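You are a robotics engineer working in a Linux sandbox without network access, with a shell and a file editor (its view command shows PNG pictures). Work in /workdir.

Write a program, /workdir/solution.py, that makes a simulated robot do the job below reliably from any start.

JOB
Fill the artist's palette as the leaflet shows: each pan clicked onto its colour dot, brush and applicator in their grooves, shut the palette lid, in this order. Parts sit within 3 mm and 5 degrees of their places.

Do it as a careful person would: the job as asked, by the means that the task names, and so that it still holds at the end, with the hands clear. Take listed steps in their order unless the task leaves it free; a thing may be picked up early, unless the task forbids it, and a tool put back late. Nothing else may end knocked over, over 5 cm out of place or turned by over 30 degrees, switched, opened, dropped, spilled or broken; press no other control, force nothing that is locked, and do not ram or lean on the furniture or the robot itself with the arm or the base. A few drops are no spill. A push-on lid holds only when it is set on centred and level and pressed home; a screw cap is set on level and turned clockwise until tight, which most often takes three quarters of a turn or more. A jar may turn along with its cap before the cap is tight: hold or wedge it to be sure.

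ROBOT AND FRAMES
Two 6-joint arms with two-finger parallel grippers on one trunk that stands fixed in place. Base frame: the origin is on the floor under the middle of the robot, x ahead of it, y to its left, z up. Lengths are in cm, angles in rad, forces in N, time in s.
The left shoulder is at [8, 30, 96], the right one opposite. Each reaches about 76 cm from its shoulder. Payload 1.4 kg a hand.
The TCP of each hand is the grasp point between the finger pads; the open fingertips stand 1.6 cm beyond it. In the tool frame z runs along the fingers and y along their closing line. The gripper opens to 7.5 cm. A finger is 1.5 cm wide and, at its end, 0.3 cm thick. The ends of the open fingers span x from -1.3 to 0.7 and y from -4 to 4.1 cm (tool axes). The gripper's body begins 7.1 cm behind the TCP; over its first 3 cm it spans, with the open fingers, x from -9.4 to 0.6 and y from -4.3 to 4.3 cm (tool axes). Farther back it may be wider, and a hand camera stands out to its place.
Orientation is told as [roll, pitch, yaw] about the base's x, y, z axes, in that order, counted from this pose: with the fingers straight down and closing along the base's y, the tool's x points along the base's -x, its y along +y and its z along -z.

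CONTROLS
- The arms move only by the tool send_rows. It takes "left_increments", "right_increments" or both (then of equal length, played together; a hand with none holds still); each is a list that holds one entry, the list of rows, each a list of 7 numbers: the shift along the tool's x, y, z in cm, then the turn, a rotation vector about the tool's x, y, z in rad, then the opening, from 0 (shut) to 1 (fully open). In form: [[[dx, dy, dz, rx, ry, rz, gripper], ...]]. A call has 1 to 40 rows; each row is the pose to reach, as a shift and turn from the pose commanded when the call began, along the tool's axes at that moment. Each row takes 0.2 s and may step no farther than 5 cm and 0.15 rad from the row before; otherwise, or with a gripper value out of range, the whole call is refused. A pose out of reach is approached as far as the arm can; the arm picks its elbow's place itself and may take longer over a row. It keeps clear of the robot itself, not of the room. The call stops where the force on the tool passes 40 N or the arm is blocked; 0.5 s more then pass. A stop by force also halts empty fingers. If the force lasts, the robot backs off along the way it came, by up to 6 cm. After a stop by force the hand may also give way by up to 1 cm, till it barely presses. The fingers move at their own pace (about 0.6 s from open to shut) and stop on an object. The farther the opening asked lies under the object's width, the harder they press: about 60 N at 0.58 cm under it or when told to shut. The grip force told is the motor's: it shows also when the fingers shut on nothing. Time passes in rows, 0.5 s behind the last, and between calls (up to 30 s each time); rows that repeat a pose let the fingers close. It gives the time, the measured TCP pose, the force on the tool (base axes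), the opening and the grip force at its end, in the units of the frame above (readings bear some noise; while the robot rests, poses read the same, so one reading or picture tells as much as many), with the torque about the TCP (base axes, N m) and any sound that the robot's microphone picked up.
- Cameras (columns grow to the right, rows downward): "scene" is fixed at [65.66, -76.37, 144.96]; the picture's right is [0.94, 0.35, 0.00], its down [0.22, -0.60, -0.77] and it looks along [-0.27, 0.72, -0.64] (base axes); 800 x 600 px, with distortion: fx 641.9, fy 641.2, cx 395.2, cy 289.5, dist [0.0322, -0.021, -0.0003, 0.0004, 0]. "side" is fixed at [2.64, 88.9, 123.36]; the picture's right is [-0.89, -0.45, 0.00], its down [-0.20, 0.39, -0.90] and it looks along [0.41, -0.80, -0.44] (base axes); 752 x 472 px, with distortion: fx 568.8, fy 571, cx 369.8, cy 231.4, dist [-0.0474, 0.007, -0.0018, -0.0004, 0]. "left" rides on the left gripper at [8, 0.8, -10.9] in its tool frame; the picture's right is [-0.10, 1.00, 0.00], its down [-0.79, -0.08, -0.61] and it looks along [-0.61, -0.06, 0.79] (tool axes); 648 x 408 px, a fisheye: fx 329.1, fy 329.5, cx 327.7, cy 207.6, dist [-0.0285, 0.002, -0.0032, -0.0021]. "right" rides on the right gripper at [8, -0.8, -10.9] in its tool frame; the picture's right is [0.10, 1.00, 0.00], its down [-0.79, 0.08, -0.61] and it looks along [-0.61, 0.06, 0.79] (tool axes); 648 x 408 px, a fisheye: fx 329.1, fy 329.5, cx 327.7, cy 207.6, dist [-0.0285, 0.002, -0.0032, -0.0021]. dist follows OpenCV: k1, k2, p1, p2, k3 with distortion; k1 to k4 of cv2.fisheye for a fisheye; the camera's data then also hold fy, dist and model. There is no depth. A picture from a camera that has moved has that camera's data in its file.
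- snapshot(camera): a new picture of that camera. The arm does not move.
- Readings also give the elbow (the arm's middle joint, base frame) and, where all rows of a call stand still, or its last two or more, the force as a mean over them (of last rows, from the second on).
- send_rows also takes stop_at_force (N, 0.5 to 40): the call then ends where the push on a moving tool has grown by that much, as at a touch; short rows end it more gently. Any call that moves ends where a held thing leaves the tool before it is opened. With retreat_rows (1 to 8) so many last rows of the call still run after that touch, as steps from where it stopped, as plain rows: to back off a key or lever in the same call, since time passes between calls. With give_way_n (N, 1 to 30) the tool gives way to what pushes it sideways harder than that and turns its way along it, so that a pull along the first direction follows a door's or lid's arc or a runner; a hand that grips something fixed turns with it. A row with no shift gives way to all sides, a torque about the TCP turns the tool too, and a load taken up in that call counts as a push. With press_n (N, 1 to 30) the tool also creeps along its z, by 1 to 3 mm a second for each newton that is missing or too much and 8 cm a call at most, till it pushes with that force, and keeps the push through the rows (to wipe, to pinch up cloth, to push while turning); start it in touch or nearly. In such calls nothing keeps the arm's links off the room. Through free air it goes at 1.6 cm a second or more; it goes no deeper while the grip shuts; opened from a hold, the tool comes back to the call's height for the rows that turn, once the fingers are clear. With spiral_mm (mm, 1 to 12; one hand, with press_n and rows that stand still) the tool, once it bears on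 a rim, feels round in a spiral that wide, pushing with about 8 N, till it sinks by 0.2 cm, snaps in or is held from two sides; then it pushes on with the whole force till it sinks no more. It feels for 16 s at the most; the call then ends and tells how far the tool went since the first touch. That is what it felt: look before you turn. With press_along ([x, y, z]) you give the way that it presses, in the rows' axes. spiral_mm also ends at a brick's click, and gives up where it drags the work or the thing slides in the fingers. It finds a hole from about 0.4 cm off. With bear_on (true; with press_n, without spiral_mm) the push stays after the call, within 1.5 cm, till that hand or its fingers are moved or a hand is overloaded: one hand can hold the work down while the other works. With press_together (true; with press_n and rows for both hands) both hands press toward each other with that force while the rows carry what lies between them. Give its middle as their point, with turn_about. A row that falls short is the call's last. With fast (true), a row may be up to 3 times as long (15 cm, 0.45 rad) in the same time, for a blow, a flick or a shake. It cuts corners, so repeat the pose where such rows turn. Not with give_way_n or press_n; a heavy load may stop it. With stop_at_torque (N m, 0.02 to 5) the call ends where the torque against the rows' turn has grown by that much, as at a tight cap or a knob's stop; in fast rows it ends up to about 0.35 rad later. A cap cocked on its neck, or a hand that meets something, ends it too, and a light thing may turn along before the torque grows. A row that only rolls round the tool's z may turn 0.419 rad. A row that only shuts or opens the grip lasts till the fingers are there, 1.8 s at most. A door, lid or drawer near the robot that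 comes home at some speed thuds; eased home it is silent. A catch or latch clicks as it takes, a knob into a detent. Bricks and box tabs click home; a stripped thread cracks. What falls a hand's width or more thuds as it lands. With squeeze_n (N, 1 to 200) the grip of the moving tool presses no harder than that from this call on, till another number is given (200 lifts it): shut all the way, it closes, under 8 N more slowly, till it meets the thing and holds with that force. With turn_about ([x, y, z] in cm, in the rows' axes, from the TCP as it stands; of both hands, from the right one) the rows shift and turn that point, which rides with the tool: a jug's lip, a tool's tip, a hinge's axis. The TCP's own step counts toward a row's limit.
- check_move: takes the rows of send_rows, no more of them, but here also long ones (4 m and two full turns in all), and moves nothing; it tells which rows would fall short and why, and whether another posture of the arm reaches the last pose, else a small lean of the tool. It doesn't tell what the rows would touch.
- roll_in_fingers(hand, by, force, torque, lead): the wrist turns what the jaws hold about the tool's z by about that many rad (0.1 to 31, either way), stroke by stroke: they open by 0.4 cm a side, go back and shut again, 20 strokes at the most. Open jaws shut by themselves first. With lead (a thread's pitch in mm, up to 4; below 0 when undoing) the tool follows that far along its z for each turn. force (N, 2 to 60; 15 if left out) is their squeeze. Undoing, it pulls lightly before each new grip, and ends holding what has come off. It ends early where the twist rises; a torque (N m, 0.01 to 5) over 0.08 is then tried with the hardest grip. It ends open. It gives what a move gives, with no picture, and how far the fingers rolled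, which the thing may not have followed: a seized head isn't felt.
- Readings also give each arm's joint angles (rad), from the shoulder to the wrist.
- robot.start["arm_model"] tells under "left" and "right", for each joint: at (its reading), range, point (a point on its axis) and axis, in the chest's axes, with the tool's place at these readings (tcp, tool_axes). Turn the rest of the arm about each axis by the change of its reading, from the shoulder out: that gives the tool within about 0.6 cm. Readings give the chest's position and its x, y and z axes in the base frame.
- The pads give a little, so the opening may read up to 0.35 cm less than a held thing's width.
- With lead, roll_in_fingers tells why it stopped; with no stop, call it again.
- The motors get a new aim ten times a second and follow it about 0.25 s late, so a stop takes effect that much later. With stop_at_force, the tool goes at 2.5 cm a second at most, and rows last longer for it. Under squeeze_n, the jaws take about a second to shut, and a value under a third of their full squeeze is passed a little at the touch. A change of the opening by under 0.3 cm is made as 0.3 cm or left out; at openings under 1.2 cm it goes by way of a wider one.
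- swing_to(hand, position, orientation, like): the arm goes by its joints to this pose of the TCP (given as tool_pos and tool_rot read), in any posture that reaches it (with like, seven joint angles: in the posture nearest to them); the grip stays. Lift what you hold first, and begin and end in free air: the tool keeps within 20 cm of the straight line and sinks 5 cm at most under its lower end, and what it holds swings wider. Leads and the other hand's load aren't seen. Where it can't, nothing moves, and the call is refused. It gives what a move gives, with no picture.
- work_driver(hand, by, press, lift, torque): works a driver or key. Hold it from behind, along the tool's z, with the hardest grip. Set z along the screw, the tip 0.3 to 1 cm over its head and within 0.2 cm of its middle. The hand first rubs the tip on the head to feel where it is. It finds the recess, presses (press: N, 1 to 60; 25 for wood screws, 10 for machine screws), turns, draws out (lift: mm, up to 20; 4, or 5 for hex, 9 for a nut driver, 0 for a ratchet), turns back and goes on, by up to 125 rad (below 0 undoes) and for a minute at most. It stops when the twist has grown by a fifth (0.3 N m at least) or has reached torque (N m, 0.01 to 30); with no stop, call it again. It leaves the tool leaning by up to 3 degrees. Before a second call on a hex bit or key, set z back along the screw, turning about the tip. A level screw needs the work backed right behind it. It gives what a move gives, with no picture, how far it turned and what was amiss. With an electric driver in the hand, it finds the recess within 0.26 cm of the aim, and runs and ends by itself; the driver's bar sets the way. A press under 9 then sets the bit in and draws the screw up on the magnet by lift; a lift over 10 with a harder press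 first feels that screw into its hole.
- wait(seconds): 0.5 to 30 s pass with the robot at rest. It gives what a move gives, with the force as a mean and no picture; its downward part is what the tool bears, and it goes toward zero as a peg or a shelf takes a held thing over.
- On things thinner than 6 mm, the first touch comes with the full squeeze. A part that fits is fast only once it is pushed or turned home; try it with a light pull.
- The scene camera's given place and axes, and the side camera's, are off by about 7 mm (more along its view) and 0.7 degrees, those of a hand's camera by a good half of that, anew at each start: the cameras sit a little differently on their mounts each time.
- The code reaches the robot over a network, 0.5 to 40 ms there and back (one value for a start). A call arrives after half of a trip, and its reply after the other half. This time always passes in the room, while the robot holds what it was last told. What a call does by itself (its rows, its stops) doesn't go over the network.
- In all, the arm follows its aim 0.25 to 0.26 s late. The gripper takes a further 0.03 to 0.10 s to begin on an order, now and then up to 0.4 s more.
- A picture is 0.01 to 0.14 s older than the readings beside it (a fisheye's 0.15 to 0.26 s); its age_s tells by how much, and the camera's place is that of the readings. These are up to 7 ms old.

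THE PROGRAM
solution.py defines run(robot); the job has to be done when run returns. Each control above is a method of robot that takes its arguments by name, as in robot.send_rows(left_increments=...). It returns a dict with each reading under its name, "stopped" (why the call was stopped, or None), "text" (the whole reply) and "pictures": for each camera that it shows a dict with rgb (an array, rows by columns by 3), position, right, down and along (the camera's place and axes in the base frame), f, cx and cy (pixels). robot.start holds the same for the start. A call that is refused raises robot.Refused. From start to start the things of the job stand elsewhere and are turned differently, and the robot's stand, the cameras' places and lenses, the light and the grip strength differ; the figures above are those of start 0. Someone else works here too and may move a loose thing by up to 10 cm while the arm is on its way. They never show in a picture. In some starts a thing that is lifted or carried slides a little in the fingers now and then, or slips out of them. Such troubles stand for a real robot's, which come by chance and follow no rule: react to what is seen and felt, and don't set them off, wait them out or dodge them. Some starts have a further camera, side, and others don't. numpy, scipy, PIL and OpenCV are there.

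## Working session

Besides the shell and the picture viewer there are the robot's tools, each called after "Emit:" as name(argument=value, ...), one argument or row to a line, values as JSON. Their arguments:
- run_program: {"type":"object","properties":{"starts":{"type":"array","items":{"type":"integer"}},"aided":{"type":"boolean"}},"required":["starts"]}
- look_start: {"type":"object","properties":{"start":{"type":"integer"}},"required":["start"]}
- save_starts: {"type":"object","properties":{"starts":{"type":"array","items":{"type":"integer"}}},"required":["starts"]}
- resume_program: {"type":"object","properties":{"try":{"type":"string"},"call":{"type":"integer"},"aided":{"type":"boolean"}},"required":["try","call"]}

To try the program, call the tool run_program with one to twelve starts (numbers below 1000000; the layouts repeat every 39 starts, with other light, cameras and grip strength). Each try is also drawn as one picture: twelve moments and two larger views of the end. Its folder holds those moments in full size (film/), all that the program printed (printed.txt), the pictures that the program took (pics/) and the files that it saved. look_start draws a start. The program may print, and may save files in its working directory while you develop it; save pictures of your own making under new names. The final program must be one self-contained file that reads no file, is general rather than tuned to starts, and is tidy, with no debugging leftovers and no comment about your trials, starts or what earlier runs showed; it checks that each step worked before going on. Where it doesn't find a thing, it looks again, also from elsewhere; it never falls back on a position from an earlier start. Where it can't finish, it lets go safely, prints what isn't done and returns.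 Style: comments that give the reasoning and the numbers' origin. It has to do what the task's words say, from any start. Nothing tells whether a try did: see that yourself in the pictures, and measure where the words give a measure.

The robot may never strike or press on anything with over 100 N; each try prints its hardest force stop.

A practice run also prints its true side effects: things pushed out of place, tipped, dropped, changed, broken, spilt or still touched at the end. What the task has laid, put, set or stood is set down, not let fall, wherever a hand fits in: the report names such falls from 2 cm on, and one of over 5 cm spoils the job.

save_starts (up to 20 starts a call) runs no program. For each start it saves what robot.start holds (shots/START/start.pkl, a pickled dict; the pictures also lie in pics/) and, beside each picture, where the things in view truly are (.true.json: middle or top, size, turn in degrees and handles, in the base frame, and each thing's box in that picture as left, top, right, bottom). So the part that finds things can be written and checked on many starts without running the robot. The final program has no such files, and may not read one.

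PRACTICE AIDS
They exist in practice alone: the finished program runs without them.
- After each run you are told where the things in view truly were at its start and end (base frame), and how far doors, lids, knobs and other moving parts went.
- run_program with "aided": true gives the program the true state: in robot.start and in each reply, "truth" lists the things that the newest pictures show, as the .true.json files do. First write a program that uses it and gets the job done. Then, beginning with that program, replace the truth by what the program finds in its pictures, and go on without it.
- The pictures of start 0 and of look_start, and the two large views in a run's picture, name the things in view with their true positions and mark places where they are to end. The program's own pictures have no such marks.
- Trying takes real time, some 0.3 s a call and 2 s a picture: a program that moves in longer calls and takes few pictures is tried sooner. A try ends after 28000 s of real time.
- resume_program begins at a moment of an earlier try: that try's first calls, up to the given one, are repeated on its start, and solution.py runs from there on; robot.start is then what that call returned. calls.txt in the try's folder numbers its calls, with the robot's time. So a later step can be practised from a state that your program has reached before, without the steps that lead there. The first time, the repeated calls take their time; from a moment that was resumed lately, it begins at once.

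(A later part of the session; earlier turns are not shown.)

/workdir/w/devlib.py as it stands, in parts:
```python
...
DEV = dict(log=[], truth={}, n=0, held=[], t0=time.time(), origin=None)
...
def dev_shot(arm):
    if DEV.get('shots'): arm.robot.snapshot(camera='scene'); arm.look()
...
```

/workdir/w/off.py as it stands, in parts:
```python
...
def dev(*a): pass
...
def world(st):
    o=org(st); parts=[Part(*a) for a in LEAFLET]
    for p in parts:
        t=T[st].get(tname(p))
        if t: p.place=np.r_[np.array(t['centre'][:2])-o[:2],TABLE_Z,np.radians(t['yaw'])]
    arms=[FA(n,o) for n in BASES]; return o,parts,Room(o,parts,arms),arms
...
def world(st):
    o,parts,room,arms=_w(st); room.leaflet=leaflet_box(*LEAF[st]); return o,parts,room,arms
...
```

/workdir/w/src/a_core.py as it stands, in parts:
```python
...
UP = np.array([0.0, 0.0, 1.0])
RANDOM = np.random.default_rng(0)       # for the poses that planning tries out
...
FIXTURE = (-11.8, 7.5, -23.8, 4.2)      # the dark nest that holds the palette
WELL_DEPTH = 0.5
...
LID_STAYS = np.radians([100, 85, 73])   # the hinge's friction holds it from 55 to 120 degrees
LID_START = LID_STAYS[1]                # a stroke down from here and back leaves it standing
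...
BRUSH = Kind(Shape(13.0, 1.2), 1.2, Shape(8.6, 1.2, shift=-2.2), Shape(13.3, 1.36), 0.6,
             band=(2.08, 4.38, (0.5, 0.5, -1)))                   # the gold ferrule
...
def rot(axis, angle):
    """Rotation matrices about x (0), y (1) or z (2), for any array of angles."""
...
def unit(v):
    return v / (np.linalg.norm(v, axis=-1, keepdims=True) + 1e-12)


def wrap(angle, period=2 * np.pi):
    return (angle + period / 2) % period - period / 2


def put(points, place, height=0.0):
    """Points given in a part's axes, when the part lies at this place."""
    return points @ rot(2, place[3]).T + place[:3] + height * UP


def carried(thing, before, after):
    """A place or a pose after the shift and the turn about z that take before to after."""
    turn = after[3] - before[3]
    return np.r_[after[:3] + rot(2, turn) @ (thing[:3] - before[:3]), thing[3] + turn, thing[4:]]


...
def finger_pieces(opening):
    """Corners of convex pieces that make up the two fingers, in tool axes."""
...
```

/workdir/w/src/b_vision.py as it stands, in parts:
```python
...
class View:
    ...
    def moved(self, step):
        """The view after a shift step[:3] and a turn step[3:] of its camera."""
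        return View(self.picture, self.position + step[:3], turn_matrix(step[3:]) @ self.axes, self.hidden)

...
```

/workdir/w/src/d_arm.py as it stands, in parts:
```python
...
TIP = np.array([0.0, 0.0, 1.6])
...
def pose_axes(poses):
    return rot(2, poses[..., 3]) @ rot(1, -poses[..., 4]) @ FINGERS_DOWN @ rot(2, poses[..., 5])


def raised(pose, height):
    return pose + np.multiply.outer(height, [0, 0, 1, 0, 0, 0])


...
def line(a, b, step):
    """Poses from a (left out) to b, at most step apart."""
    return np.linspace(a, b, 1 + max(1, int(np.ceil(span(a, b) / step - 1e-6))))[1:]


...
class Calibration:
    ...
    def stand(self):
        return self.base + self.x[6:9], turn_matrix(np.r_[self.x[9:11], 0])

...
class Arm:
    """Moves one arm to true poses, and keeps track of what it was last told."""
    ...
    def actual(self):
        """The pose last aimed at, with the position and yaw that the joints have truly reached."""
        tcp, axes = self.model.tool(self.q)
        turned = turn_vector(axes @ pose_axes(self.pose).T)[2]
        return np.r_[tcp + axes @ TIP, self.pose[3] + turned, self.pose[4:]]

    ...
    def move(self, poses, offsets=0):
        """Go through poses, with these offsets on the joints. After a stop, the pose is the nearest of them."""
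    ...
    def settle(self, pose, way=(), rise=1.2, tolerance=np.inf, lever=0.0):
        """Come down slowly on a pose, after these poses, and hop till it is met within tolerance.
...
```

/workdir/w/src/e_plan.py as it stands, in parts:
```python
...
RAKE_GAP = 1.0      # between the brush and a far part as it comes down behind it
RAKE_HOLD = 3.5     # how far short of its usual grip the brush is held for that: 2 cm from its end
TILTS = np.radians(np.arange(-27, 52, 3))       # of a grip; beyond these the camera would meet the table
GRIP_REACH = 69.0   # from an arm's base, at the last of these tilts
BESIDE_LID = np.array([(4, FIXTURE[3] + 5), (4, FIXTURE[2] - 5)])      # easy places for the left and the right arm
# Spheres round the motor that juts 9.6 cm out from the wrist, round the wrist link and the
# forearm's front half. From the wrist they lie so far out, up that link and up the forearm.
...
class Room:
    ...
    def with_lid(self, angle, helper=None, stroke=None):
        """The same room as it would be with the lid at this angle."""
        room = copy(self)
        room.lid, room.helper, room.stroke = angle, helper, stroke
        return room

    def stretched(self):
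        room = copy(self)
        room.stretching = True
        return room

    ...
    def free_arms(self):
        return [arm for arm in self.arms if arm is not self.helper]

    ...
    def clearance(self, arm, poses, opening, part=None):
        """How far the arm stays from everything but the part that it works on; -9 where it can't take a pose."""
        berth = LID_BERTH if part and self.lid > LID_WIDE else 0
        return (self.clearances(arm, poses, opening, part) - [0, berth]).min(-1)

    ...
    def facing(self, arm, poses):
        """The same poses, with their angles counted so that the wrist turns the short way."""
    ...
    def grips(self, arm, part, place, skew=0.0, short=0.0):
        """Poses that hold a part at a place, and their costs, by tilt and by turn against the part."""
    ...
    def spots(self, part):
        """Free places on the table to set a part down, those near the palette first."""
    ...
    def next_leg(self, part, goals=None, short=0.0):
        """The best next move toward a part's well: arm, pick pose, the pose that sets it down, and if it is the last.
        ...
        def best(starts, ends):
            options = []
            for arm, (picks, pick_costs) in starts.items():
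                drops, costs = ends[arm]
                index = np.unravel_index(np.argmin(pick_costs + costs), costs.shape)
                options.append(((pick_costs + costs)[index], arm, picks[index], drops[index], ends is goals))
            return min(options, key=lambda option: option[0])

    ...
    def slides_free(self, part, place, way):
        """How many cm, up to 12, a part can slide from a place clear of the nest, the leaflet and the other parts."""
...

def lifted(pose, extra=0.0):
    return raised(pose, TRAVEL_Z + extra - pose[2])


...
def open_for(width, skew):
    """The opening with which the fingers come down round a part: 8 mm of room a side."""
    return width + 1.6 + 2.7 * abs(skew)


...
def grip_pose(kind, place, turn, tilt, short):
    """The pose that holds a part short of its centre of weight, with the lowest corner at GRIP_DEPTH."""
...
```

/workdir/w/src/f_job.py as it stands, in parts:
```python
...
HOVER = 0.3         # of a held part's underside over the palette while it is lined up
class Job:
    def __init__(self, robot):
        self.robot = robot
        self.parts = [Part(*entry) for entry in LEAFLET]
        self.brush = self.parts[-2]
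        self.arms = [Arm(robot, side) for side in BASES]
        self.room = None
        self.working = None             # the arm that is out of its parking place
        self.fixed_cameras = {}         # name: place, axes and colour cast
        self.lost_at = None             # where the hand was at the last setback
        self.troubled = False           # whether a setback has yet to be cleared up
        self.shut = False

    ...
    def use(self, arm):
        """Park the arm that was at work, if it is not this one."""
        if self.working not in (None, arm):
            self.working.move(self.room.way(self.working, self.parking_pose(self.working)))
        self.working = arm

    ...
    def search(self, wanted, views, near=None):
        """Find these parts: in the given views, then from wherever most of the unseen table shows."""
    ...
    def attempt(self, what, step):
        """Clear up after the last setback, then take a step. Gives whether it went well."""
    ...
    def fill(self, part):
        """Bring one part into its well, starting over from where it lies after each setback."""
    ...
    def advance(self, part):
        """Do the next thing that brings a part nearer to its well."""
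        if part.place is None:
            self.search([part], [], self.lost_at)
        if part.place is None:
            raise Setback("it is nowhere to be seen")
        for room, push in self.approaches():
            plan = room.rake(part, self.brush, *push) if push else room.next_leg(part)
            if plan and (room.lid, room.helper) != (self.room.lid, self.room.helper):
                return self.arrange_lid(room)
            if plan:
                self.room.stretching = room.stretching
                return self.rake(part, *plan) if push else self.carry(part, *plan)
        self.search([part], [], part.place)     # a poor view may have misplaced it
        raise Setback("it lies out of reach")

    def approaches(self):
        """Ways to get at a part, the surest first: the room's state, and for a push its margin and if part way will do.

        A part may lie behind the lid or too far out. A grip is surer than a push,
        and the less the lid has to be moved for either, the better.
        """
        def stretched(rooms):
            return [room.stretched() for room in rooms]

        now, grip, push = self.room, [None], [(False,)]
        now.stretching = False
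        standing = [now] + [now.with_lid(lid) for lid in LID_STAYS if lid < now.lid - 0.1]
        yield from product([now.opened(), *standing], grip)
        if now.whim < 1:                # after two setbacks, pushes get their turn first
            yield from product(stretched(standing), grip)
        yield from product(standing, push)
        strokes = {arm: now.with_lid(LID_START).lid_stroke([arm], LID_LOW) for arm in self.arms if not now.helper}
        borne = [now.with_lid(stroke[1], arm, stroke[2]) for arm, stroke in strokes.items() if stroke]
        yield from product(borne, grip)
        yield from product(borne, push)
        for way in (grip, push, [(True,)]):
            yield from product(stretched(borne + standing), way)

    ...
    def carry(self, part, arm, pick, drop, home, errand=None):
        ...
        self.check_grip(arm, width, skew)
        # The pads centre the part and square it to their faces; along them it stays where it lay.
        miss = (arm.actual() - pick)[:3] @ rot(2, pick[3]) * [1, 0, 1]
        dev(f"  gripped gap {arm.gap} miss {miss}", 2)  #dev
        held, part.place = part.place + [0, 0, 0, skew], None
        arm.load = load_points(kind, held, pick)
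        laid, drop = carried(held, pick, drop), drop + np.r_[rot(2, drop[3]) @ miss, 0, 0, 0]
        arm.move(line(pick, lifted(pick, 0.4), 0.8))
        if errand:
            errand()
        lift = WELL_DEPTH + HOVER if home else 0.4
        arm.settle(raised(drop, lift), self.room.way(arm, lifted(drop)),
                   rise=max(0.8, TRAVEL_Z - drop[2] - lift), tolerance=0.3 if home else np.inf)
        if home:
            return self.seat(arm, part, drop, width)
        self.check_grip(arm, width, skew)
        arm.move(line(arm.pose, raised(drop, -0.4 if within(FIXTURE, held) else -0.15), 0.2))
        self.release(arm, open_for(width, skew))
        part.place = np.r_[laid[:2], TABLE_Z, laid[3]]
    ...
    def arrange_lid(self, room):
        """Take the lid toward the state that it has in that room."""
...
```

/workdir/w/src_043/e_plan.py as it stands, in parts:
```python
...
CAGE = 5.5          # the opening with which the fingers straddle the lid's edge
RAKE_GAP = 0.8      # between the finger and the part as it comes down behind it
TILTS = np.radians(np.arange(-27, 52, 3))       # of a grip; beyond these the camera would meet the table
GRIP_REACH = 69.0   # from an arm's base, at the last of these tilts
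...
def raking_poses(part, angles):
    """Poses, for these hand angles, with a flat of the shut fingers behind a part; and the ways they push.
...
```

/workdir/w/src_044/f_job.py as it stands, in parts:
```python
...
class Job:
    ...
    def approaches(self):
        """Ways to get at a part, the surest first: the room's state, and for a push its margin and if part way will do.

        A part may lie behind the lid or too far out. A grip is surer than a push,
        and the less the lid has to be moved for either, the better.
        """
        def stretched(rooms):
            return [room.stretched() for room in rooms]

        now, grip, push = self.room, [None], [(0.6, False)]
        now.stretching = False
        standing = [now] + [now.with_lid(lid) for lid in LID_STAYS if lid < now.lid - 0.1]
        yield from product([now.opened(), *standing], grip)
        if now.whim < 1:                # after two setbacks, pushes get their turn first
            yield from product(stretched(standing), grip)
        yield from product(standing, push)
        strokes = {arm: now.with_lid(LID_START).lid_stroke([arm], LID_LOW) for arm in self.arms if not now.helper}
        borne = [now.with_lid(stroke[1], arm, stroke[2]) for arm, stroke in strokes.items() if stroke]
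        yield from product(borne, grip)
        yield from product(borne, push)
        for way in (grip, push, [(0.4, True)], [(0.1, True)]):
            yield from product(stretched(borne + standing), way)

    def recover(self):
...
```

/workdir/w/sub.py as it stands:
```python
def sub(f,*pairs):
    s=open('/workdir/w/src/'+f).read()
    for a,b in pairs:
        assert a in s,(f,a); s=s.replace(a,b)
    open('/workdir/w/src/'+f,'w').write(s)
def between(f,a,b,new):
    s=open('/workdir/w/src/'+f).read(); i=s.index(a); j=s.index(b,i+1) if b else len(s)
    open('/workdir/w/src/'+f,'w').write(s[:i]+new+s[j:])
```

```bash
cd /workdir/w; mkdir -p src_046 && cp src/* src_046/ && cp src_043/* src/; sed -n '/def slides_free/,/def lid_stroke/p' src/e_plan.py; sed -n '/^def raking_poses/,$p' src/e_plan.py; sed -n '/def next_leg/,/def slides_free/p' src/e_plan.py;  sed -n '/    def rake/,/def carry/p' src/f_job.py
```

```text
    def slides_free(self, part, places):
        """At which places a part would lie clear of the nest, the leaflet and the other parts."""
        points = places[..., None, :3] + put(part.kind.body.outline(0.8)[0], part.place * [0, 0, 0, 1])
        room = np.minimum(box_distance(points, *self.leaflet), box_distance(points, *self.boxes[1]))
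        for other in self.parts:
            if other.place is not None and other is not part:
                room = np.minimum(room, distance_to(other.kind.body, other.place, points))
        room = room.min(-1)
        return room >= np.minimum(0.5, room[..., :1] - 0.05)

    def rake(self, part, margin, partway):
        """Arm and poses that push a part, with the shut fingers, to where it can be gripped.

        They may come at any slant, which reaches farther and lower than a grip does.
        With partway, a push that only brings it nearer to the arm or to the palette's side will do.
        """
        starts, ways = raking_poses(part, RANDOM.uniform([-2.1, 0, -2.4], [2.1, 1.25, 2.4], (90000, 3)))
        lengths = np.arange(7.0)[:, None]
        pushes = {}                     # the best for each arm, direction and length
        for arm in self.free_arms():
            fit = np.flatnonzero(self.clearance(arm, starts, 0) > 0)[:600]
            poses = starts[fit, None] + lengths * np.pad(ways[fit], ((0, 0), (0, 3)))[:, None]
            shifts = np.maximum(lengths - RAKE_GAP, 0) * ways[fit, None]
            low, high = (self.clearance(arm, raised(poses, z), 0, part) for z in (0, 1.2))
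            room = np.minimum.accumulate(np.where((low > 0) & self.slides_free(part, part.place[:3] + shifts),
                                                  high, -9), 1)
            worth = room.clip(0, 1) - poses[..., 4]
            for i, length in sorted(np.argwhere(room[:, 3:] > margin) + [0, 3], key=lambda at: worth[tuple(at)]):
                direction = round(np.arctan2(ways[fit[i], 1], ways[fit[i], 0]) / 0.3)
                pushes[arm, direction, length] = arm, self.facing(arm, poses[i, :length + 1]), shifts[i, length]
        for arm, poses, shift in sorted(pushes.values(), key=lambda push: len(push[1])):
            # It must be within reach also if it stays 1 cm behind.
            if all(self.picks(part, part.place + np.r_[shift - behind * unit(shift), 0]) for behind in (1, 0)):
                return arm, poses

        def gain(push):
            arm, _, shift = push
            side = np.array([4, FIXTURE[3] + 5] if arm.side == "left" else [4, FIXTURE[2] - 5])
            ends = part.place[:2] + np.outer([0, 1], shift[:2])
            too_far = np.maximum(np.linalg.norm(ends - arm.model.stand()[0][:2], axis=1), GRIP_REACH)
            return (np.linalg.norm(ends - side, axis=1) + 3 * too_far) @ [1, -1]

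        push = max(pushes.values(), key=gain, default=None)
        return push[:2] if partway and push and gain(push) > 1.2 else None

    def lid_stroke(self, arms, goal):
def raking_poses(part, angles):
    """Poses, for these hand angles, with a flat of the shut fingers behind a part; and the ways they push.

    The flats are the two sides and the straight edge, each between two of the fingers' four long edges.
    """
    edges = finger_pieces(0)[[[0], [0], [4], [4]], [[1, 5], [2, 6], [2, 6], [1, 5]]] - TIP
    flats = np.arange(len(angles)) % 3
    poses = np.pad(angles, ((0, 0), (3, 0)))
    axes = pose_axes(poses)
    normals = np.einsum("nij,nj->ni", axes, np.array([[0, 1, 0], [0, -1, 0], [1, 0, 0]])[flats])
    ways = unit(normals * [1, 1, 0])
    # The lowest corner passes 3 mm over the table; the flat meets the part just under its top.
    poses[:, 2] = TABLE_Z + 0.3 - (axes[:, 2] @ edges[:, 0].T).min(1)
    tips, backs = np.einsum("nij,nekj->knei", axes, edges[np.array([[0, 1], [2, 3], [3, 0]])[flats]])
    rise = TABLE_Z + part.kind.height - 0.2 - poses[:, 2, None, None] - tips[..., 2:]
    touch = np.mean(tips + np.clip(rise / (backs - tips)[..., 2:], 0, 1) * (backs - tips), 1)
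    behind = np.max(-ways @ (put(part.kind.body.outline()[0], part.place) - part.place[:3]).T, 1) + RAKE_GAP
    poses[:, :2] = (part.place[:3] - behind[:, None] * ways - touch)[:, :2]
    # A flat that faces up would get under the part, and one within 30 degrees of the table would ride over it.
    upright = (normals[:, 2] < 0.3) & (normals[:, 2] > -0.87)
    return poses[upright], ways[upright]


def open_for(width, skew):
    """The opening with which the fingers come down round a part: 8 mm of room a side."""
    return width + 1.6 + 2.7 * abs(skew)


def grip_width(kind, turn):
    return np.where(np.abs(np.sin(turn)) > 0.7, kind.body.length, kind.body.width)


def grip_pose(kind, place, turn, tilt, short):
    """The pose that holds a part short of its centre of weight, with the lowest corner at GRIP_DEPTH."""
    yaw, tilt = np.broadcast_arrays(place[3] + turn, tilt)
    centre = put(np.array([-1.0 if kind is BRUSH else 0, 0, 0]), place)
    # Tilted, the fingertip's edge bears only near its lower corner.
    ahead = np.clip(tilt, -0.3, 0.3) * np.cos(tilt) - short
    z = centre[2] + kind.height - GRIP_DEPTH + TIP_CORNER * np.abs(np.sin(tilt))
    return np.stack([centre[0] + ahead * np.cos(yaw), centre[1] + ahead * np.sin(yaw), z, yaw, tilt, 0 * z], -1)


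    def next_leg(self, part):
        """The best next move toward a part's well: arm, pick pose, the pose that sets it down, and if that is home.

        A part is set down with the tilt and turn that it was taken with. Where that
        does not suit its well, it goes to a spot from which it can be taken anew.
        """
        def best(starts, ends):
            options = []
            for arm, (picks, pick_costs) in starts.items():
                drops, costs = ends[arm]
                index = np.unravel_index(np.argmin(pick_costs + costs), costs.shape)
                options.append(((pick_costs + costs)[index], arm, picks[index], drops[index], ends is homes))
            return min(options, key=lambda option: option[0])

        here, rough = self.picks(part, part.place) or (None, False)
        if here is None:
            return None
        opened = self.opened()
        homes = {arm: opened.grips(arm, part, part.home) for arm in self.arms}
        cost, *leg = best(here, homes)
        # If it may sit crooked in the fingers, or the lid is in the way, it goes to the table first.
        if rough or within(FIXTURE, part.place) or self is not opened:
            cost = np.inf
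        # A second leg is worth it only if it makes the work at the well clearly easier.
        detour = 1.5
        least = detour + 1 + sum(min(costs.min() for _, costs in grips.values()) for grips in (here, homes))
        for spot in self.spots(part):
            if cost <= least + 1:
                break
            retakes = {arm: opened.grips(arm, part, spot) for arm in self.arms}
            drops = retakes if self is opened else {arm: self.grips(arm, part, spot) for arm in here}
            first, *first_leg = best(here, drops)
            total = first + detour + best(retakes, homes)[0]
            if total < cost:
                cost, leg = total, first_leg
        return leg if np.isfinite(cost) and self.passable(part, *leg[:3]) else None

    def passable(self, part, arm, pick, drop):
        """Whether a way leads from one pose to the other with the part in the hand."""
        loaded = copy(arm)
        loaded.pose, loaded.opening, loaded.load = lifted(pick), 0, load_points(part.kind, part.place, pick)
        with suppress(Setback):
            return bool(self.way(loaded, lifted(drop)))

    def slides_free(self, part, places):
    def rake(self, part, arm, poses):
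        """Push a part along the table. A close look comes first, lest the finger land on its rim."""
        dev(f"{part.name}: {arm.side} rakes {poses[0]} by {(poses[-1] - poses[0])[:2]} lid {np.degrees(self.room.lid):.0f}")  #dev
        before = part.place
        self.search([part], [], before)
        if part.place is None or np.linalg.norm((part.place - before)[:2]) > 0.4:
            return
        self.use(arm)
        arm.opening = 0
        arm.settle(poses[0], self.room.way(arm, raised(poses[0], 1.5)), rise=1.5, tolerance=0.2)
        dev_shot(arm)  #dev
        back = poses[-1] + 0.6 * (poses[0] - poses[1])
        part.place = part.place + np.r_[poses[-1, :3] - poses[1, :3], 0]
        arm.move([*line(poses[0], poses[-1], 0.3), poses[-1], poses[-1]])
        dev(f"  raked, tip off {(arm.actual() - arm.pose)[:3]}")  #dev
        dev_shot(arm)  #dev
        arm.move([back, *line(back, raised(back, 1.5), 0.5)])
        expected = part.place  #dev
        self.search([part], [], part.place)
        dev(f"  part off {None if part.place is None else part.place - expected}")  #dev

    def carry(self, part, arm, pick, drop, home):
```

```bash
cd /workdir/w; cat > ed47.py <<'E'
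from sub import *
sub('e_plan.py',
("RAKE_GAP = 0.8      # between the finger and the part as it comes down behind it\n",
 "RAKE_GAP = 0.8      # between the finger or the brush and a far part as it comes down behind it\n"
 "RAKE_HOLD = 3.5     # how far short of its usual grip the brush is held for that: 2 cm from its end\n"
 "RAKE_TILT = 24      # which of the tilts below it is taken with: 45 degrees\n"),
("GRIP_REACH = 69.0   # from an arm's base, at the last of these tilts\n",
 "GRIP_REACH = 69.0   # from an arm's base, at the last of these tilts\n"
 "BESIDE_LID = np.array([(4, FIXTURE[3] + 5), (4, FIXTURE[2] - 5)])      # easy places for the left and the right arm\n"),
("""        def best(starts, ends):
            options = []
            for arm, (picks, pick_costs) in starts.items():
                drops, costs = ends[arm]
                index = np.unravel_index(np.argmin(pick_costs + costs), costs.shape)
                options.append(((pick_costs + costs)[index], arm, picks[index], drops[index], ends is homes))
            return min(options, key=lambda option: option[0])

""",""),
("cost, *leg = best(here, homes)","cost, *leg = *best_leg(here, homes), True"),
("first, *first_leg = best(here, drops)","first, *first_leg = *best_leg(here, drops), False"),
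("best(retakes, homes)[0]","best_leg(retakes, homes)[0]"),
("    def passable(self,",'''    def handle_grip(self, arm, brush, place):
        """The pose that takes the brush by the end of its handle, to push with it, and its cost."""
        poses, costs = self.grips(arm, brush, place, short=RAKE_HOLD)
        return poses[RAKE_TILT, 0], costs[RAKE_TILT, 0]

    def hand_over(self, brush, taker, later):
        """The leg that lays the brush where an arm can take it by the handle once the room is as later."""
        here, _ = self.picks(brush, brush.place) or (None, False)
        legs = []
        for spot in self.spots(brush) if here else ():
            onward = later.handle_grip(taker, brush, spot)[1]
            if np.isfinite(onward):
                cost, *leg = best_leg(here, {arm: self.grips(arm, brush, spot) for arm in here})
                legs.append((cost + onward, leg))
        cost, leg = min(legs, key=lambda option: option[0], default=(np.inf, None))
        return leg if np.isfinite(cost) and self.passable(brush, *leg) else None

    def passable(self,'''),
("def lifted(pose",'''def best_leg(starts, ends):
    """Cost, arm and the two poses of the best grip that suits both ends of a leg."""
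    options = []
    for arm, (picks, pick_costs) in starts.items():
        drops, costs = ends[arm]
        index = np.unravel_index(np.argmin(pick_costs + costs), costs.shape)
        options.append(((pick_costs + costs)[index], arm, picks[index], drops[index]))
    return min(options, key=lambda option: option[0])


def lifted(pose'''),
)
between('e_plan.py',"    def rake(self,","    def lid_stroke",'''    def pushes(self, part, margin, brush):
        """Arm, poses and the part's shift for the best straight push of each arm, direction and length."""
        angles = RANDOM.uniform([-2.1, 0, -2.4], [2.1, 1.25, 2.4], (90000, 3))
        hand = np.pad(angles, ((0, 0), (3, 0)))
        touch, ways, sound = brush_touches(hand) if brush else finger_touches(hand, part.kind.height)
        behind = np.max(-ways @ (put(part.kind.body.outline()[0], part.place) - part.place[:3]).T, 1) + RAKE_GAP
        hand[:, :3] = part.place[:3] - behind[:, None] * ways - touch
        starts, ways, lengths = hand[sound], ways[sound], np.arange(10.0 if brush else 7.0)[:, None]
        without_brush, opening = copy(self), BRUSH.body.width if brush else 0
        without_brush.parts = [other for other in self.parts if other is not brush]
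        pushes = {}
        for arm in self.free_arms():
            holder = copy(arm)
            holder.load = brush_in_hand() if brush else arm.load
            fit = np.flatnonzero(without_brush.clearance(holder, starts, opening) > 0)[:600]
            poses = starts[fit, None] + lengths * np.pad(ways[fit], ((0, 0), (0, 3)))[:, None]
            shifts = np.maximum(lengths - RAKE_GAP, 0) * ways[fit, None]
            low, high = (without_brush.clearance(holder, raised(poses, z), opening, part) for z in (0, 1.2))
            room = np.minimum.accumulate(np.where((low > 0) & self.slides_free(part, part.place[:3] + shifts),
                                                  high, -9), 1)
            worth = room.clip(0, 1) - poses[..., 4]
            for i, length in sorted(np.argwhere(room[:, 3:] > margin) + [0, 3], key=lambda at: worth[tuple(at)]):
                direction = round(np.arctan2(ways[fit[i], 1], ways[fit[i], 0]) / 0.3)
                pushes[arm, direction, length] = arm, self.facing(arm, poses[i, :length + 1]), shifts[i, length]
        return list(pushes.values())

    def rake(self, part, margin, partway, brush=None):
        """Arm and poses that push a part, with the shut fingers or the brush, to where it can be gripped.

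        The fingers may come at any slant, which reaches farther and lower than a grip does; the brush adds 9 cm.
        With partway, a push that only brings it nearer to an arm or to the palette's side will do.
        """
        def remoteness(shift):
            place, bases = (part.place[:3] + shift)[:2], np.array([arm.model.stand()[0][:2] for arm in self.arms])
            too_far = np.maximum(np.linalg.norm(place - bases, axis=1), GRIP_REACH)
            return np.min(np.linalg.norm(place - BESIDE_LID, axis=1) + 3 * too_far)

        pushes = self.pushes(part, margin, brush)
        # The brush is worth a move of the lid afterwards.
        rooms = [self, self.with_lid(LID_STAYS[-1])] if brush else [self]
        for (arm, poses, shift), room in product(sorted(pushes, key=lambda push: len(push[1])), rooms):
            # It must be within reach also if it stays 1 cm behind.
            if all(room.picks(part, part.place + np.r_[shift - behind * unit(shift), 0]) for behind in (1, 0)):
                return arm, poses
        push = min(pushes, key=lambda push: remoteness(push[2]), default=None)
        return push[:2] if partway and push and remoteness(push[2]) < remoteness(0) - 1.2 else None

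''')
between('e_plan.py',"def raking_poses(","def open_for(",'''def finger_touches(poses, height):
    """For poses with the fingers shut: the spot that meets a part, the way it pushes, and whether that is sound.

    The spot is given from the fingertips and at the table's level. It lies on one of three flats, the two
    sides and the straight edge, each between two of the fingers' four long edges.
    """
    edges = finger_pieces(0)[[[0], [0], [4], [4]], [[1, 5], [2, 6], [2, 6], [1, 5]]] - TIP
    flats, axes = np.arange(len(poses)) % 3, pose_axes(poses)
    normals = np.einsum("nij,nj->ni", axes, np.array([[0, 1, 0], [0, -1, 0], [1, 0, 0]])[flats])
    # The lowest corner passes 3 mm over the table; the flat meets the part just under its top.
    table = (axes[:, 2] @ edges[:, 0].T).min(1) - 0.3
    tips, backs = np.einsum("nij,nekj->knei", axes, edges[np.array([[0, 1], [2, 3], [3, 0]])[flats]])
    rise = table[:, None, None] + height - 0.2 - tips[..., 2:]
    touch = np.mean(tips + np.clip(rise / (backs - tips)[..., 2:], 0, 1) * (backs - tips), 1)
    # A flat that faces up would get under the part, and one within 30 degrees of the table would ride over it.
    return np.c_[touch[:, :2], table], unit(normals * [1, 1, 0]), (normals[:, 2] < 0.3) & (normals[:, 2] > -0.87)


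def brush_in_hand():
    """Points along the four sides of the brush, in tool axes, when it is held by its handle's end."""
    grip, outline = grip_pose(BRUSH, np.zeros(4), 0, TILTS[RAKE_TILT], RAKE_HOLD), BRUSH.body.outline(1.5, -0.18)[0]
    return (np.r_[outline + 0.18 * UP, outline + 1.02 * UP] - grip[:3]) @ pose_axes(grip) + TIP


def brush_touches(poses):
    """The same for either side of the brush's head, whose end passes 2 cm beyond the part's middle."""
    points, axes = brush_in_hand() - TIP, pose_axes(poses)
    along = axes @ (UP @ rot(1, TILTS[RAKE_TILT] - np.pi / 2).T)
    ways = unit(np.cross(UP, along)) * (-1) ** np.arange(len(poses))[:, None]
    touch = axes @ points.mean(0) + (BRUSH.body.length / 2 - 2) * along + BRUSH.body.width / 2 * ways
    # It must dip a little to keep the hand high, but at over 17 degrees it would ride over the part.
    return np.c_[touch[:, :2], (axes[:, 2] @ points.T).min(1) - 0.1], ways, np.abs(along[:, 2] + 0.18) < 0.12


''')
sub('f_job.py',
("        self.arms = [Arm(robot, side)","        self.brush = self.parts[-2]\n        self.arms = [Arm(robot, side)"),
("""        for room, push in self.approaches():
            plan = room.rake(part, *push) if push else room.next_leg(part)
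            if plan and (room.lid, room.helper) != (self.room.lid, self.room.helper):
                return self.arrange_lid(room)
            if plan:
                self.room.stretching = room.stretching
                return self.rake(part, *plan) if push else self.carry(part, *plan)
""","""        for room, push in self.approaches(part):
            plan, pick = room.rake(part, *push) if push else room.next_leg(part), None
            if plan and push and self.brush in push:
                pick, cost = room.handle_grip(plan[0], self.brush, self.brush.place)
                if np.isinf(cost):
                    leg = self.room.hand_over(self.brush, plan[0], room)
                    if leg:
                        return self.carry(self.brush, *leg)
                    continue
            if plan and (room.lid, room.helper) != (self.room.lid, self.room.helper):
                return self.arrange_lid(room)
            if plan:
                self.room.stretching = room.stretching
                return self.rake(part, *plan, pick) if push else self.carry(part, *plan)
"""),
("def approaches(self):","def approaches(self, part):"),
("""        for way in (grip, push, [(0.4, True)], [(0.1, True)]):
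            yield from product(stretched(borne + standing), way)
""","""        for way in (grip, push):
            yield from product(stretched(borne + standing), way)
        with_brush = part is not self.brush and self.brush.place is not None and not self.brush.done
        yield from product(standing + borne, [(0.4, False, self.brush)] * with_brush)
        for way in [(0.4, True)], [(0.4, True, self.brush)] * with_brush, [(0.1, True)]:
            yield from product(stretched(borne + standing), way)
"""),
("def carry(self, part, arm, pick, drop, home):","def carry(self, part, arm, pick, drop, home=False, errand=None):"),
("        lift = WELL_DEPTH + HOVER if home","        if errand:\n            errand()\n        lift = WELL_DEPTH + HOVER if home"),
)
between('f_job.py',"    def rake(self,","    def carry(",'''    def rake(self, part, arm, poses, pick):
        """Push a part along the table: with the fingers, or with the brush if there is a pose that takes that."""
        def push():
            arm.settle(poses[0], self.room.way(arm, raised(poses[0], 1.5)), rise=1.5, tolerance=0.2)
            dev_shot(arm)  #dev
            dev(f"  brush {DEV['truth'].get('palette brush')}")  #dev
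            back = poses[-1] + 0.6 * (poses[0] - poses[1])
            part.place = part.place + np.r_[poses[-1, :3] - poses[1, :3], 0]
            arm.move([*line(poses[0], poses[-1], 0.3), poses[-1], poses[-1]])
            dev(f"  raked, tip off {(arm.actual() - arm.pose)[:3]}")  #dev
            dev_shot(arm)  #dev
            dev(f"  brush {DEV['truth'].get('palette brush')}")  #dev
            arm.move([back, *line(back, raised(back, 1.5), 0.5)])

        dev(f"{part.name}: {arm.side} rakes {poses[0]} by {(poses[-1] - poses[0])[:2]} lid {np.degrees(self.room.lid):.0f} brush {pick is not None}")  #dev
        before = part.place
        self.search([part], [], before)         # a close look comes first, lest the push land on its rim
        if part.place is None or np.linalg.norm((part.place - before)[:2]) > 0.4:
            return
        if pick is None:
            self.use(arm)
            arm.opening = 0
            push()
        else:
            self.carry(self.brush, arm, pick, pick, errand=push)
        expected = part.place  #dev
        self.search([part], [], part.place)
        dev(f"  part off {None if part.place is None else part.place - expected}")  #dev

''')
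E
python ed47.py
cat > p21.py <<'E'
from off import *
from multiprocessing import Pool
def sim(st,bb=0.,moved=None,only=False,N=4):
    o,parts,room,arms=world(st)
    for a in arms: a.model.x[3]=bb/23; a.model.x[6]=bb
    J=Job.__new__(Job); J.room=room; J.arms=arms; J.parts=parts; J.brush=parts[-2]; txt=[]; t0=time.time()
    if moved: parts[moved[0]].place[:2]=moved[1]
    def carry(part,arm,pick,drop,home=False):
        if home: part.done=True; part.place=part.home; return
        skew=0 if part.kind.body.round else wrap(pick[3]-part.place[3],np.pi/2)
        txt.append(f'{part.name[:3]}:{arm.side[0]}{np.degrees(pick[4]):.0f}')
        part.place=carried(part.place+[0,0,0,skew],pick,drop)
    def slide(part,arm,poses,pick):
        txt.append(f'[{part.name} {part.place[:2].round()} {arm.side[0]} {"rake" if pick is None else "BRUSH"} {(poses[-1]-poses[1])[:2].round()} {np.degrees(poses[0,3:]).round() if pick is not None else ""}]'); part.place=part.place+np.r_[(poses[-1]-poses[1])[:3],0]
    def arrange(r):
        if room.helper: r=room.with_lid(LID_START)
        room.lid,room.helper,room.stroke=r.lid,r.helper,r.stroke; txt.append(f'LID{np.degrees(r.lid):.0f}'+(r.helper.side[0] if r.helper else ''))
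    J.carry,J.rake,J.arrange_lid=carry,slide,arrange; J.search=lambda *a:0
    for i,p in enumerate(parts):
        sb=0
        if only and i!=moved[0]:
            if i<moved[0]: p.place=p.home; p.done=True
            continue
        for steps in range(30):
            if p.place is None or p.done: break
            room.whim=0.7*(sb+steps//8)
            try: J.advance(p)
            except Setback as s:
                sb+=1; txt.append('x')
                if sb==N: txt.append(f'FAIL {p.name} {p.place[:2].round()} {min(np.linalg.norm((p.place[:3]-a.model.stand()[0])[:2]) for a in arms):.1f}'); break
        else: txt.append(f'LOOP {p.name}')
        p.place=p.home; p.done=True
    return f'{st} b{bb} {time.time()-t0:.0f}s '+' '.join(txt)
def job(a): return sim(*a)
if __name__=='__main__':
    for t in Pool(2).imap(job,eval(sys.argv[1])): print(t,flush=True)
E
cat > q64.py <<'E'
from off import *
P=brush_in_hand()-TIP
g=grip_pose(BRUSH, np.zeros(4), 0, TILTS[RAKE_TILT], RAKE_HOLD)
print(np.degrees(TILTS[RAKE_TILT]), np.array([1,0,0])@pose_axes(g), UP @ rot(1, TILTS[RAKE_TILT] - np.pi / 2).T, P.mean(0), len(P))
E
python q64.py; python p21.py "[(26,0.,None,False,2),(29,-1.2,None,False,2),(23,0.,(1,[32.2,-28.2]),True,2)]"
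```

```text
45.0 [-0.707  0.     0.707] [-0.707  0.     0.707] [-2.711  0.     3.353] 44
26 b0.0 117s bei:r3 pin:r39 LID14l [purple pan [ 21. -23.] r rake [-3.  0.] ] pur:r51 LID85 LID130 bru:l-6 bru:l42 LID14l [yellow pan [ 19. -14.] r BRUSH [-3. -6.] [16. 46. 58.]] yel:r48 LID85 LID130 tea:r36 bro:r27 bru:r-3 app:l18
29 b-1.2 71s bei:r0 pur:r0 yel:r0 bru:l-9 [pink blusher [ 21. -26.] r BRUSH [-3.  1.] [ 34.  53. -64.]] LID85 pin:r48 LID130 ora:r51 app:l18
23 b0.0 94s bru:l3 LID14r [beige pan [ 32. -28.] l BRUSH [-5. -3.] [-20.  52.  62.]] LID85 LID130 bei:r48
```

```bash
cd /workdir; cat w/e8.py w/e3.py w/e0.py; cat w/build.py; sed -n 1,200p w/devlib.py
```

```text
DEV['shots']=True
def _fp(self):
    hard=[p for p in self.parts if p.place is not None and (self.room.picks(p,p.place) is None or min(np.linalg.norm((p.place[:3]-a.model.stand()[0])[:2]) for a in self.arms)>68)]
    dev(f"HARD {[p.name for p in hard]}")
    for p in hard: self.fill(p)
    print('HARD', [(p.name,p.done) for p in hard])
Job.fill_palette=_fp
def run(robot):
    job=Job(robot); job.attempt("stopped",job.work); job.attempt("w",job.withdraw); print('shut',job.shut)
DEV['shots']=True
DEV['shots']=False
"""build.py dev [extra.py] | final"""
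import sys,glob,re
src=''.join(open(f).read().rstrip('\n')+'\n\n\n' for f in sorted(glob.glob('/workdir/w/src/[a-z]_*.py'))).rstrip('\n')+'\n'
if sys.argv[1]=='dev':
    src+='\n\n'+open('/workdir/w/devlib.py').read()+''.join('\n'+open(f).read() for f in sys.argv[2:])+'\n_run = run\ndef run(robot):\n    try: _run(DevRobot(robot))\n    except Exception: dev(traceback.format_exc()); print(traceback.format_exc())\n    finally: dev_save(DEVJOB[0])\n'
else:
    src=''.join(l for l in src.splitlines(True) if not l.rstrip().endswith('#dev'))
    assert 'dev' not in re.sub(r'deviation','',src)
compile(src,'solution.py','exec'); open('/workdir/solution.py','w').write(src); print(len(src.splitlines()),'lines')
import pickle, time, traceback
np.set_printoptions(linewidth=200, suppress=True, precision=2)
DEV = dict(log=[], truth={}, n=0, held=[], t0=time.time(), origin=None)
DEVJOB = []
def dev(text, level=1):
    print(('~' if level > 1 else '') + text, file=open('dev.txt', 'a'))
def dev_reply(arm, reply):
    arm.clock = reply['clock']; arm.force = reply[arm.side + '_contact_force']
    if reply.get('heard'): dev(f"HEARD {reply['heard']} t={arm.clock}", 1 + ('snap' in str(reply['heard'])))
    if reply.get('stopped'): dev(f"STOP {reply['stopped'][:90]} F {arm.force}")
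def dev_picture(arm, picture):
    DEV['log'].append(dict(side=arm.side, q=arm.q, gap=arm.gap, x=arm.model.x.copy(), base=arm.model.base, pose=arm.pose, t=arm.clock, load=len(arm.load),
                           parts=[(None if p.place is None else p.place.copy(), p.done) for p in DEVJOB[0].parts] if DEVJOB else None,
                           truth={k: (t['centre'], t.get('yaw'), t.get('tilt')) for k, t in DEV['truth'].items()},
                           picture=dict(picture, rgb=cv2.imencode('.png', picture['rgb'])[1])))
    dev(f"  picture {len(DEV['log']) - 1} t={arm.clock:.0f} real={time.time() - DEV['t0']:.0f}", 2)
class DevRobot:
    def __init__(s, r): s.r = r; s.Refused = r.Refused; s.start = r.start; s.note(r.start)
    def note(s, rep):
        for t in rep.get('truth') or []: DEV['truth'][t['name']] = t
        return rep
    def __getattr__(s, k): return lambda **kw: s.note(getattr(s.r, k)(**kw))
def dev_name(p): return {'brush': 'palette brush', 'applicator': 'shadow applicator'}.get(p.name, p.name.replace(' pan', ' eye shadow pan').replace('blusher', 'blusher pan'))
def dev_truth(part, place):
    t = DEV['truth'].get(dev_name(part))
    if t is None or DEV['origin'] is None: return ''
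    e = place[:3] + DEV['origin'] + part.kind.height / 2 * UP - t['centre']
    a = '' if part.kind.body.round else f" a{np.degrees(wrap(place[3] - np.radians(t['yaw']), np.pi)):.1f}"
    return f"[vs truth {e}{a} tilt {t.get('tilt')}]"
def dev_model(arm):
    m = arm.model; x = m.x
    DEV['origin'] = np.r_[np.round(((BASES[arm.side] - m.base)[:2] - [3.25, 4.75]) / 5) * 5 + [3.25, 4.75], 75.4]
    q, p, a, w = (np.array(v) for v in zip(*m.fixes)); pc, ac = m.camera(q); e = p - pc; r = turn_vector(a @ ac.transpose(0, 2, 1))
    tip = e + np.cross(r, m.tool(q)[0] - pc)
    dev(f"model {arm.side} off {np.degrees(x[:6])} base {m.stand()[0] + DEV['origin'] - BASES[arm.side]} lean {np.degrees(x[9:11])} mount {x[11:14]} {np.degrees(x[14:17])} sag {np.degrees(x[17:] + m.USUAL_SAG)}\n   resid tip {tip.std(0)} rot {np.degrees(r.std(0))} tips {(View(m.tips[0], *m.mount()).project(fingertips(7.5)) - m.tips[1]).ravel()}")
def dev_parts(job):
    dev('parts: ' + '; '.join(f"{p.name} {None if p.place is None else p.place[:2].round(1)}" for p in job.parts if not p.done), 2)
    dev('parts off: ' + '; '.join(f"{p.name} {dev_truth(p, p.place)}" for p in job.parts if not p.done and p.place is not None and dev_name(p) in DEV['truth']
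        and np.linalg.norm(p.place[:2] + DEV['origin'][:2] - DEV['truth'][dev_name(p)]['centre'][:2]) > .35))
def dev_held(arm, part, expected, place, seen):
    DEV['held'].append(dict(k=len(DEV['log']) - 1, name=part.name, expected=expected, place=place, seen=seen, cast=arm.cast, truth=DEV['truth'].get(dev_name(part))))
def dev_state(job):
    return dict(parts=[(p.place, p.done) for p in job.parts], leaflet=job.room and job.room.leaflet, lid=job.room and job.room.lid,
                arms={a.side: dict(cast=a.cast, x=a.model and a.model.x, base=a.model and a.model.base, fixes=a.model and a.model.fixes) for a in job.arms})
def dev_save(job):
    dev(f"END t={max(a.clock for a in job.arms):.0f} real={time.time() - DEV['t0']:.0f} done {sum(p.done for p in job.parts)} pictures {len(DEV['log'])}")
    pickle.dump(dict(DEV, state=dev_state(job)), open('dev.pkl', 'wb'))
_init = Job.__init__
def _newinit(self, robot): _init(self, robot); DEVJOB[:] = [self]
Job.__init__ = _newinit
def dev_true_place(part):
    t = DEV['truth'].get(dev_name(part))
    return None if t is None else np.r_[np.array(t['centre'][:2]) - DEV['origin'][:2], TABLE_Z, np.radians(t['yaw'])]
def dev_note(**k): pass
def dev_shot(arm):
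    if DEV.get('shots'): arm.robot.snapshot(camera='scene'); arm.look()
DEV['moves'] = []
_move = Arm.move
def _newmove(self, poses, offsets=0):
    room = DEVJOB[0].room
    DEV['moves'].append(dict(side=self.side, t=self.clock, k=len(DEV['log']), poses=np.array([self.pose, *poses]), lid=room and room.lid, opening=self.opening, load=self.load))
    return _move(self, poses, offsets)
Arm.move = _newmove
```

```bash
cd /workdir; cat > w/e9.py <<'E'
DEV['shots']=True
def _fp(self):
    hard=[p for p in self.parts if p.place is not None and min(np.linalg.norm((p.place[:3]-a.model.stand()[0])[:2]) for a in self.arms)>69.5]
    hard=hard or self.parts[:2]
    dev(f"HARD {[p.name for p in hard]}")
    for p in hard: self.fill(p)
    print('HARD', [(p.name,p.done) for p in hard])
Job.fill_palette=_fp
Job.shut_lid=lambda self:0
def run(robot):
    job=Job(robot); job.attempt("stopped",job.work); job.attempt("w",job.withdraw)
E
python w/build.py dev w/e9.py
```

```text
2341 lines
```

Emit:
run_program(
  starts=[338,335],
  aided=true,
)

```text
start 338: the program ran to its end; ended at 2063 s after 785 calls; force stops 0; side effects: none; picture: runs/047_start338/film.png
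truly, at the start (base frame, cm): palette brush middle [44.3, 50.3, 74.6], turned -35.0 degrees; shadow applicator middle [59.7, 22.4, 74.5], turned 165.0 degrees; cream eye shadow pan middle [32.6, 13.8, 74.5], turned 127.0 degrees; beige eye shadow pan middle [50.5, -14.8, 74.5], turned -124.0 degrees; orange eye shadow pan middle [39.9, 29.3, 74.5], turned 63.0 degrees; brown eye shadow pan middle [49.2, -24.7, 74.5], turned -49.0 degrees; pink eye shadow pan middle [70.0, -35.5, 74.5], turned -75.0 degrees; red eye shadow pan middle [37.5, 36.3, 74.5], turned -97.0 degrees; purple eye shadow pan middle [74.2, -7.9, 74.5], turned 8.0 degrees; black eye shadow pan middle [49.1, 26.6, 74.5], turned 127.0 degrees; yellow eye shadow pan middle [72.5, 0.4, 74.5], turned -139.0 degrees; green eye shadow pan middle [53.5, 34.9, 74.5], turned 155.0 degrees; teal eye shadow pan middle [67.7, -18.1, 74.5], turned 102.0 degrees; blue eye shadow pan middle [53.5, 42.8, 74.5], turned 88.0 degrees; pink blusher pan middle [36.3, -5.8, 74.5], turned 122.0 degrees; orange blusher pan middle [57.8, -29.5, 74.5], turned -116.0 degrees
truly, at the end (base frame, cm): palette brush middle [45.7, 49.3, 74.6], turned 1.0 degrees; shadow applicator middle [59.7, 22.4, 74.5], turned 165.0 degrees; cream eye shadow pan middle [32.6, 13.8, 74.5], turned 127.0 degrees; beige eye shadow pan middle [50.5, -14.8, 74.5], turned -124.0 degrees; orange eye shadow pan middle [39.9, 29.3, 74.5], turned 63.0 degrees; brown eye shadow pan middle [49.2, -24.7, 74.5], turned -49.0 degrees; pink eye shadow pan middle [70.0, -35.5, 74.5], turned -75.0 degrees; red eye shadow pan middle [37.5, 36.3, 74.5], turned -97.0 degrees; purple eye shadow pan middle [53.4, 6.4, 75.5], turned -67.0 degrees; black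 eye shadow pan middle [56.2, 26.7, 74.5], turned 131.0 degrees; yellow eye shadow pan middle [49.2, 14.8, 75.5], turned -128.0 degrees; green eye shadow pan middle [53.5, 34.9, 74.5], turned 155.0 degrees; teal eye shadow pan middle [67.7, -18.1, 74.5], turned 102.0 degrees; blue eye shadow pan middle [53.5, 42.8, 74.5], turned 88.0 degrees; pink blusher pan middle [36.3, -5.8, 74.5], turned 122.0 degrees; orange blusher pan middle [57.8, -29.5, 74.5], turned -116.0 degrees
HARD [('purple pan', True), ('yellow pan', True)]

start 335: the program ran to its end; ended at 335 s after 143 calls; force stops 0; side effects: none; picture: runs/047_start335/film.png
truly, at the start (base frame, cm): palette brush middle [45.7, 51.5, 74.6], turned 41.0 degrees; shadow applicator middle [27.8, 28.5, 74.5], turned 94.0 degrees; cream eye shadow pan middle [32.4, 34.4, 74.5], turned 93.0 degrees; beige eye shadow pan middle [66.6, -7.2, 74.5], turned -161.0 degrees; orange eye shadow pan middle [39.6, 35.6, 74.5], turned -78.0 degrees; brown eye shadow pan middle [52.4, -23.6, 74.5], turned 26.0 degrees; pink eye shadow pan middle [30.4, -7.4, 74.5], turned 120.0 degrees; red eye shadow pan middle [23.1, 26.8, 74.5], turned -104.0 degrees; purple eye shadow pan middle [40.0, -10.5, 74.5], turned 17.0 degrees; black eye shadow pan middle [50.0, 31.2, 74.5], turned 135.0 degrees; yellow eye shadow pan middle [26.9, -19.3, 74.5], turned -55.0 degrees; green eye shadow pan middle [49.9, 36.6, 74.5], turned 82.0 degrees; teal eye shadow pan middle [58.0, -2.7, 74.5], turned -86.0 degrees; blue eye shadow pan middle [25.6, 41.1, 74.5], turned 55.0 degrees; pink blusher pan middle [26.3, -0.9, 74.5], turned 132.0 degrees; orange blusher pan middle [64.9, 2.6, 74.5], turned -21.0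 degrees
truly, at the end (base frame, cm): palette brush middle [45.7, 51.5, 74.6], turned 41.0 degrees; shadow applicator middle [27.8, 28.5, 74.5], turned 94.0 degrees; cream eye shadow pan middle [47.5, 24.8, 75.5], turned 19.0 degrees; beige eye shadow pan middle [47.5, 20.6, 75.5], turned -70.0 degrees; orange eye shadow pan middle [39.6, 35.6, 74.5], turned -78.0 degrees; brown eye shadow pan middle [52.4, -23.6, 74.5], turned 26.0 degrees; pink eye shadow pan middle [30.4, -7.4, 74.5], turned 120.0 degrees; red eye shadow pan middle [23.1, 26.8, 74.5], turned -104.0 degrees; purple eye shadow pan middle [40.0, -10.5, 74.5], turned 17.0 degrees; black eye shadow pan middle [50.0, 31.2, 74.5], turned 135.0 degrees; yellow eye shadow pan middle [26.9, -19.3, 74.5], turned -55.0 degrees; green eye shadow pan middle [49.9, 36.6, 74.5], turned 82.0 degrees; teal eye shadow pan middle [58.0, -2.7, 74.5], turned -86.0 degrees; blue eye shadow pan middle [25.6, 41.1, 74.5], turned 55.0 degrees; pink blusher pan middle [26.3, -0.9, 74.5], turned 132.0 degrees; orange blusher pan middle [64.9, 2.6, 74.5], turned -21.0 degrees
HARD [('cream pan', True), ('beige pan', True)]
```

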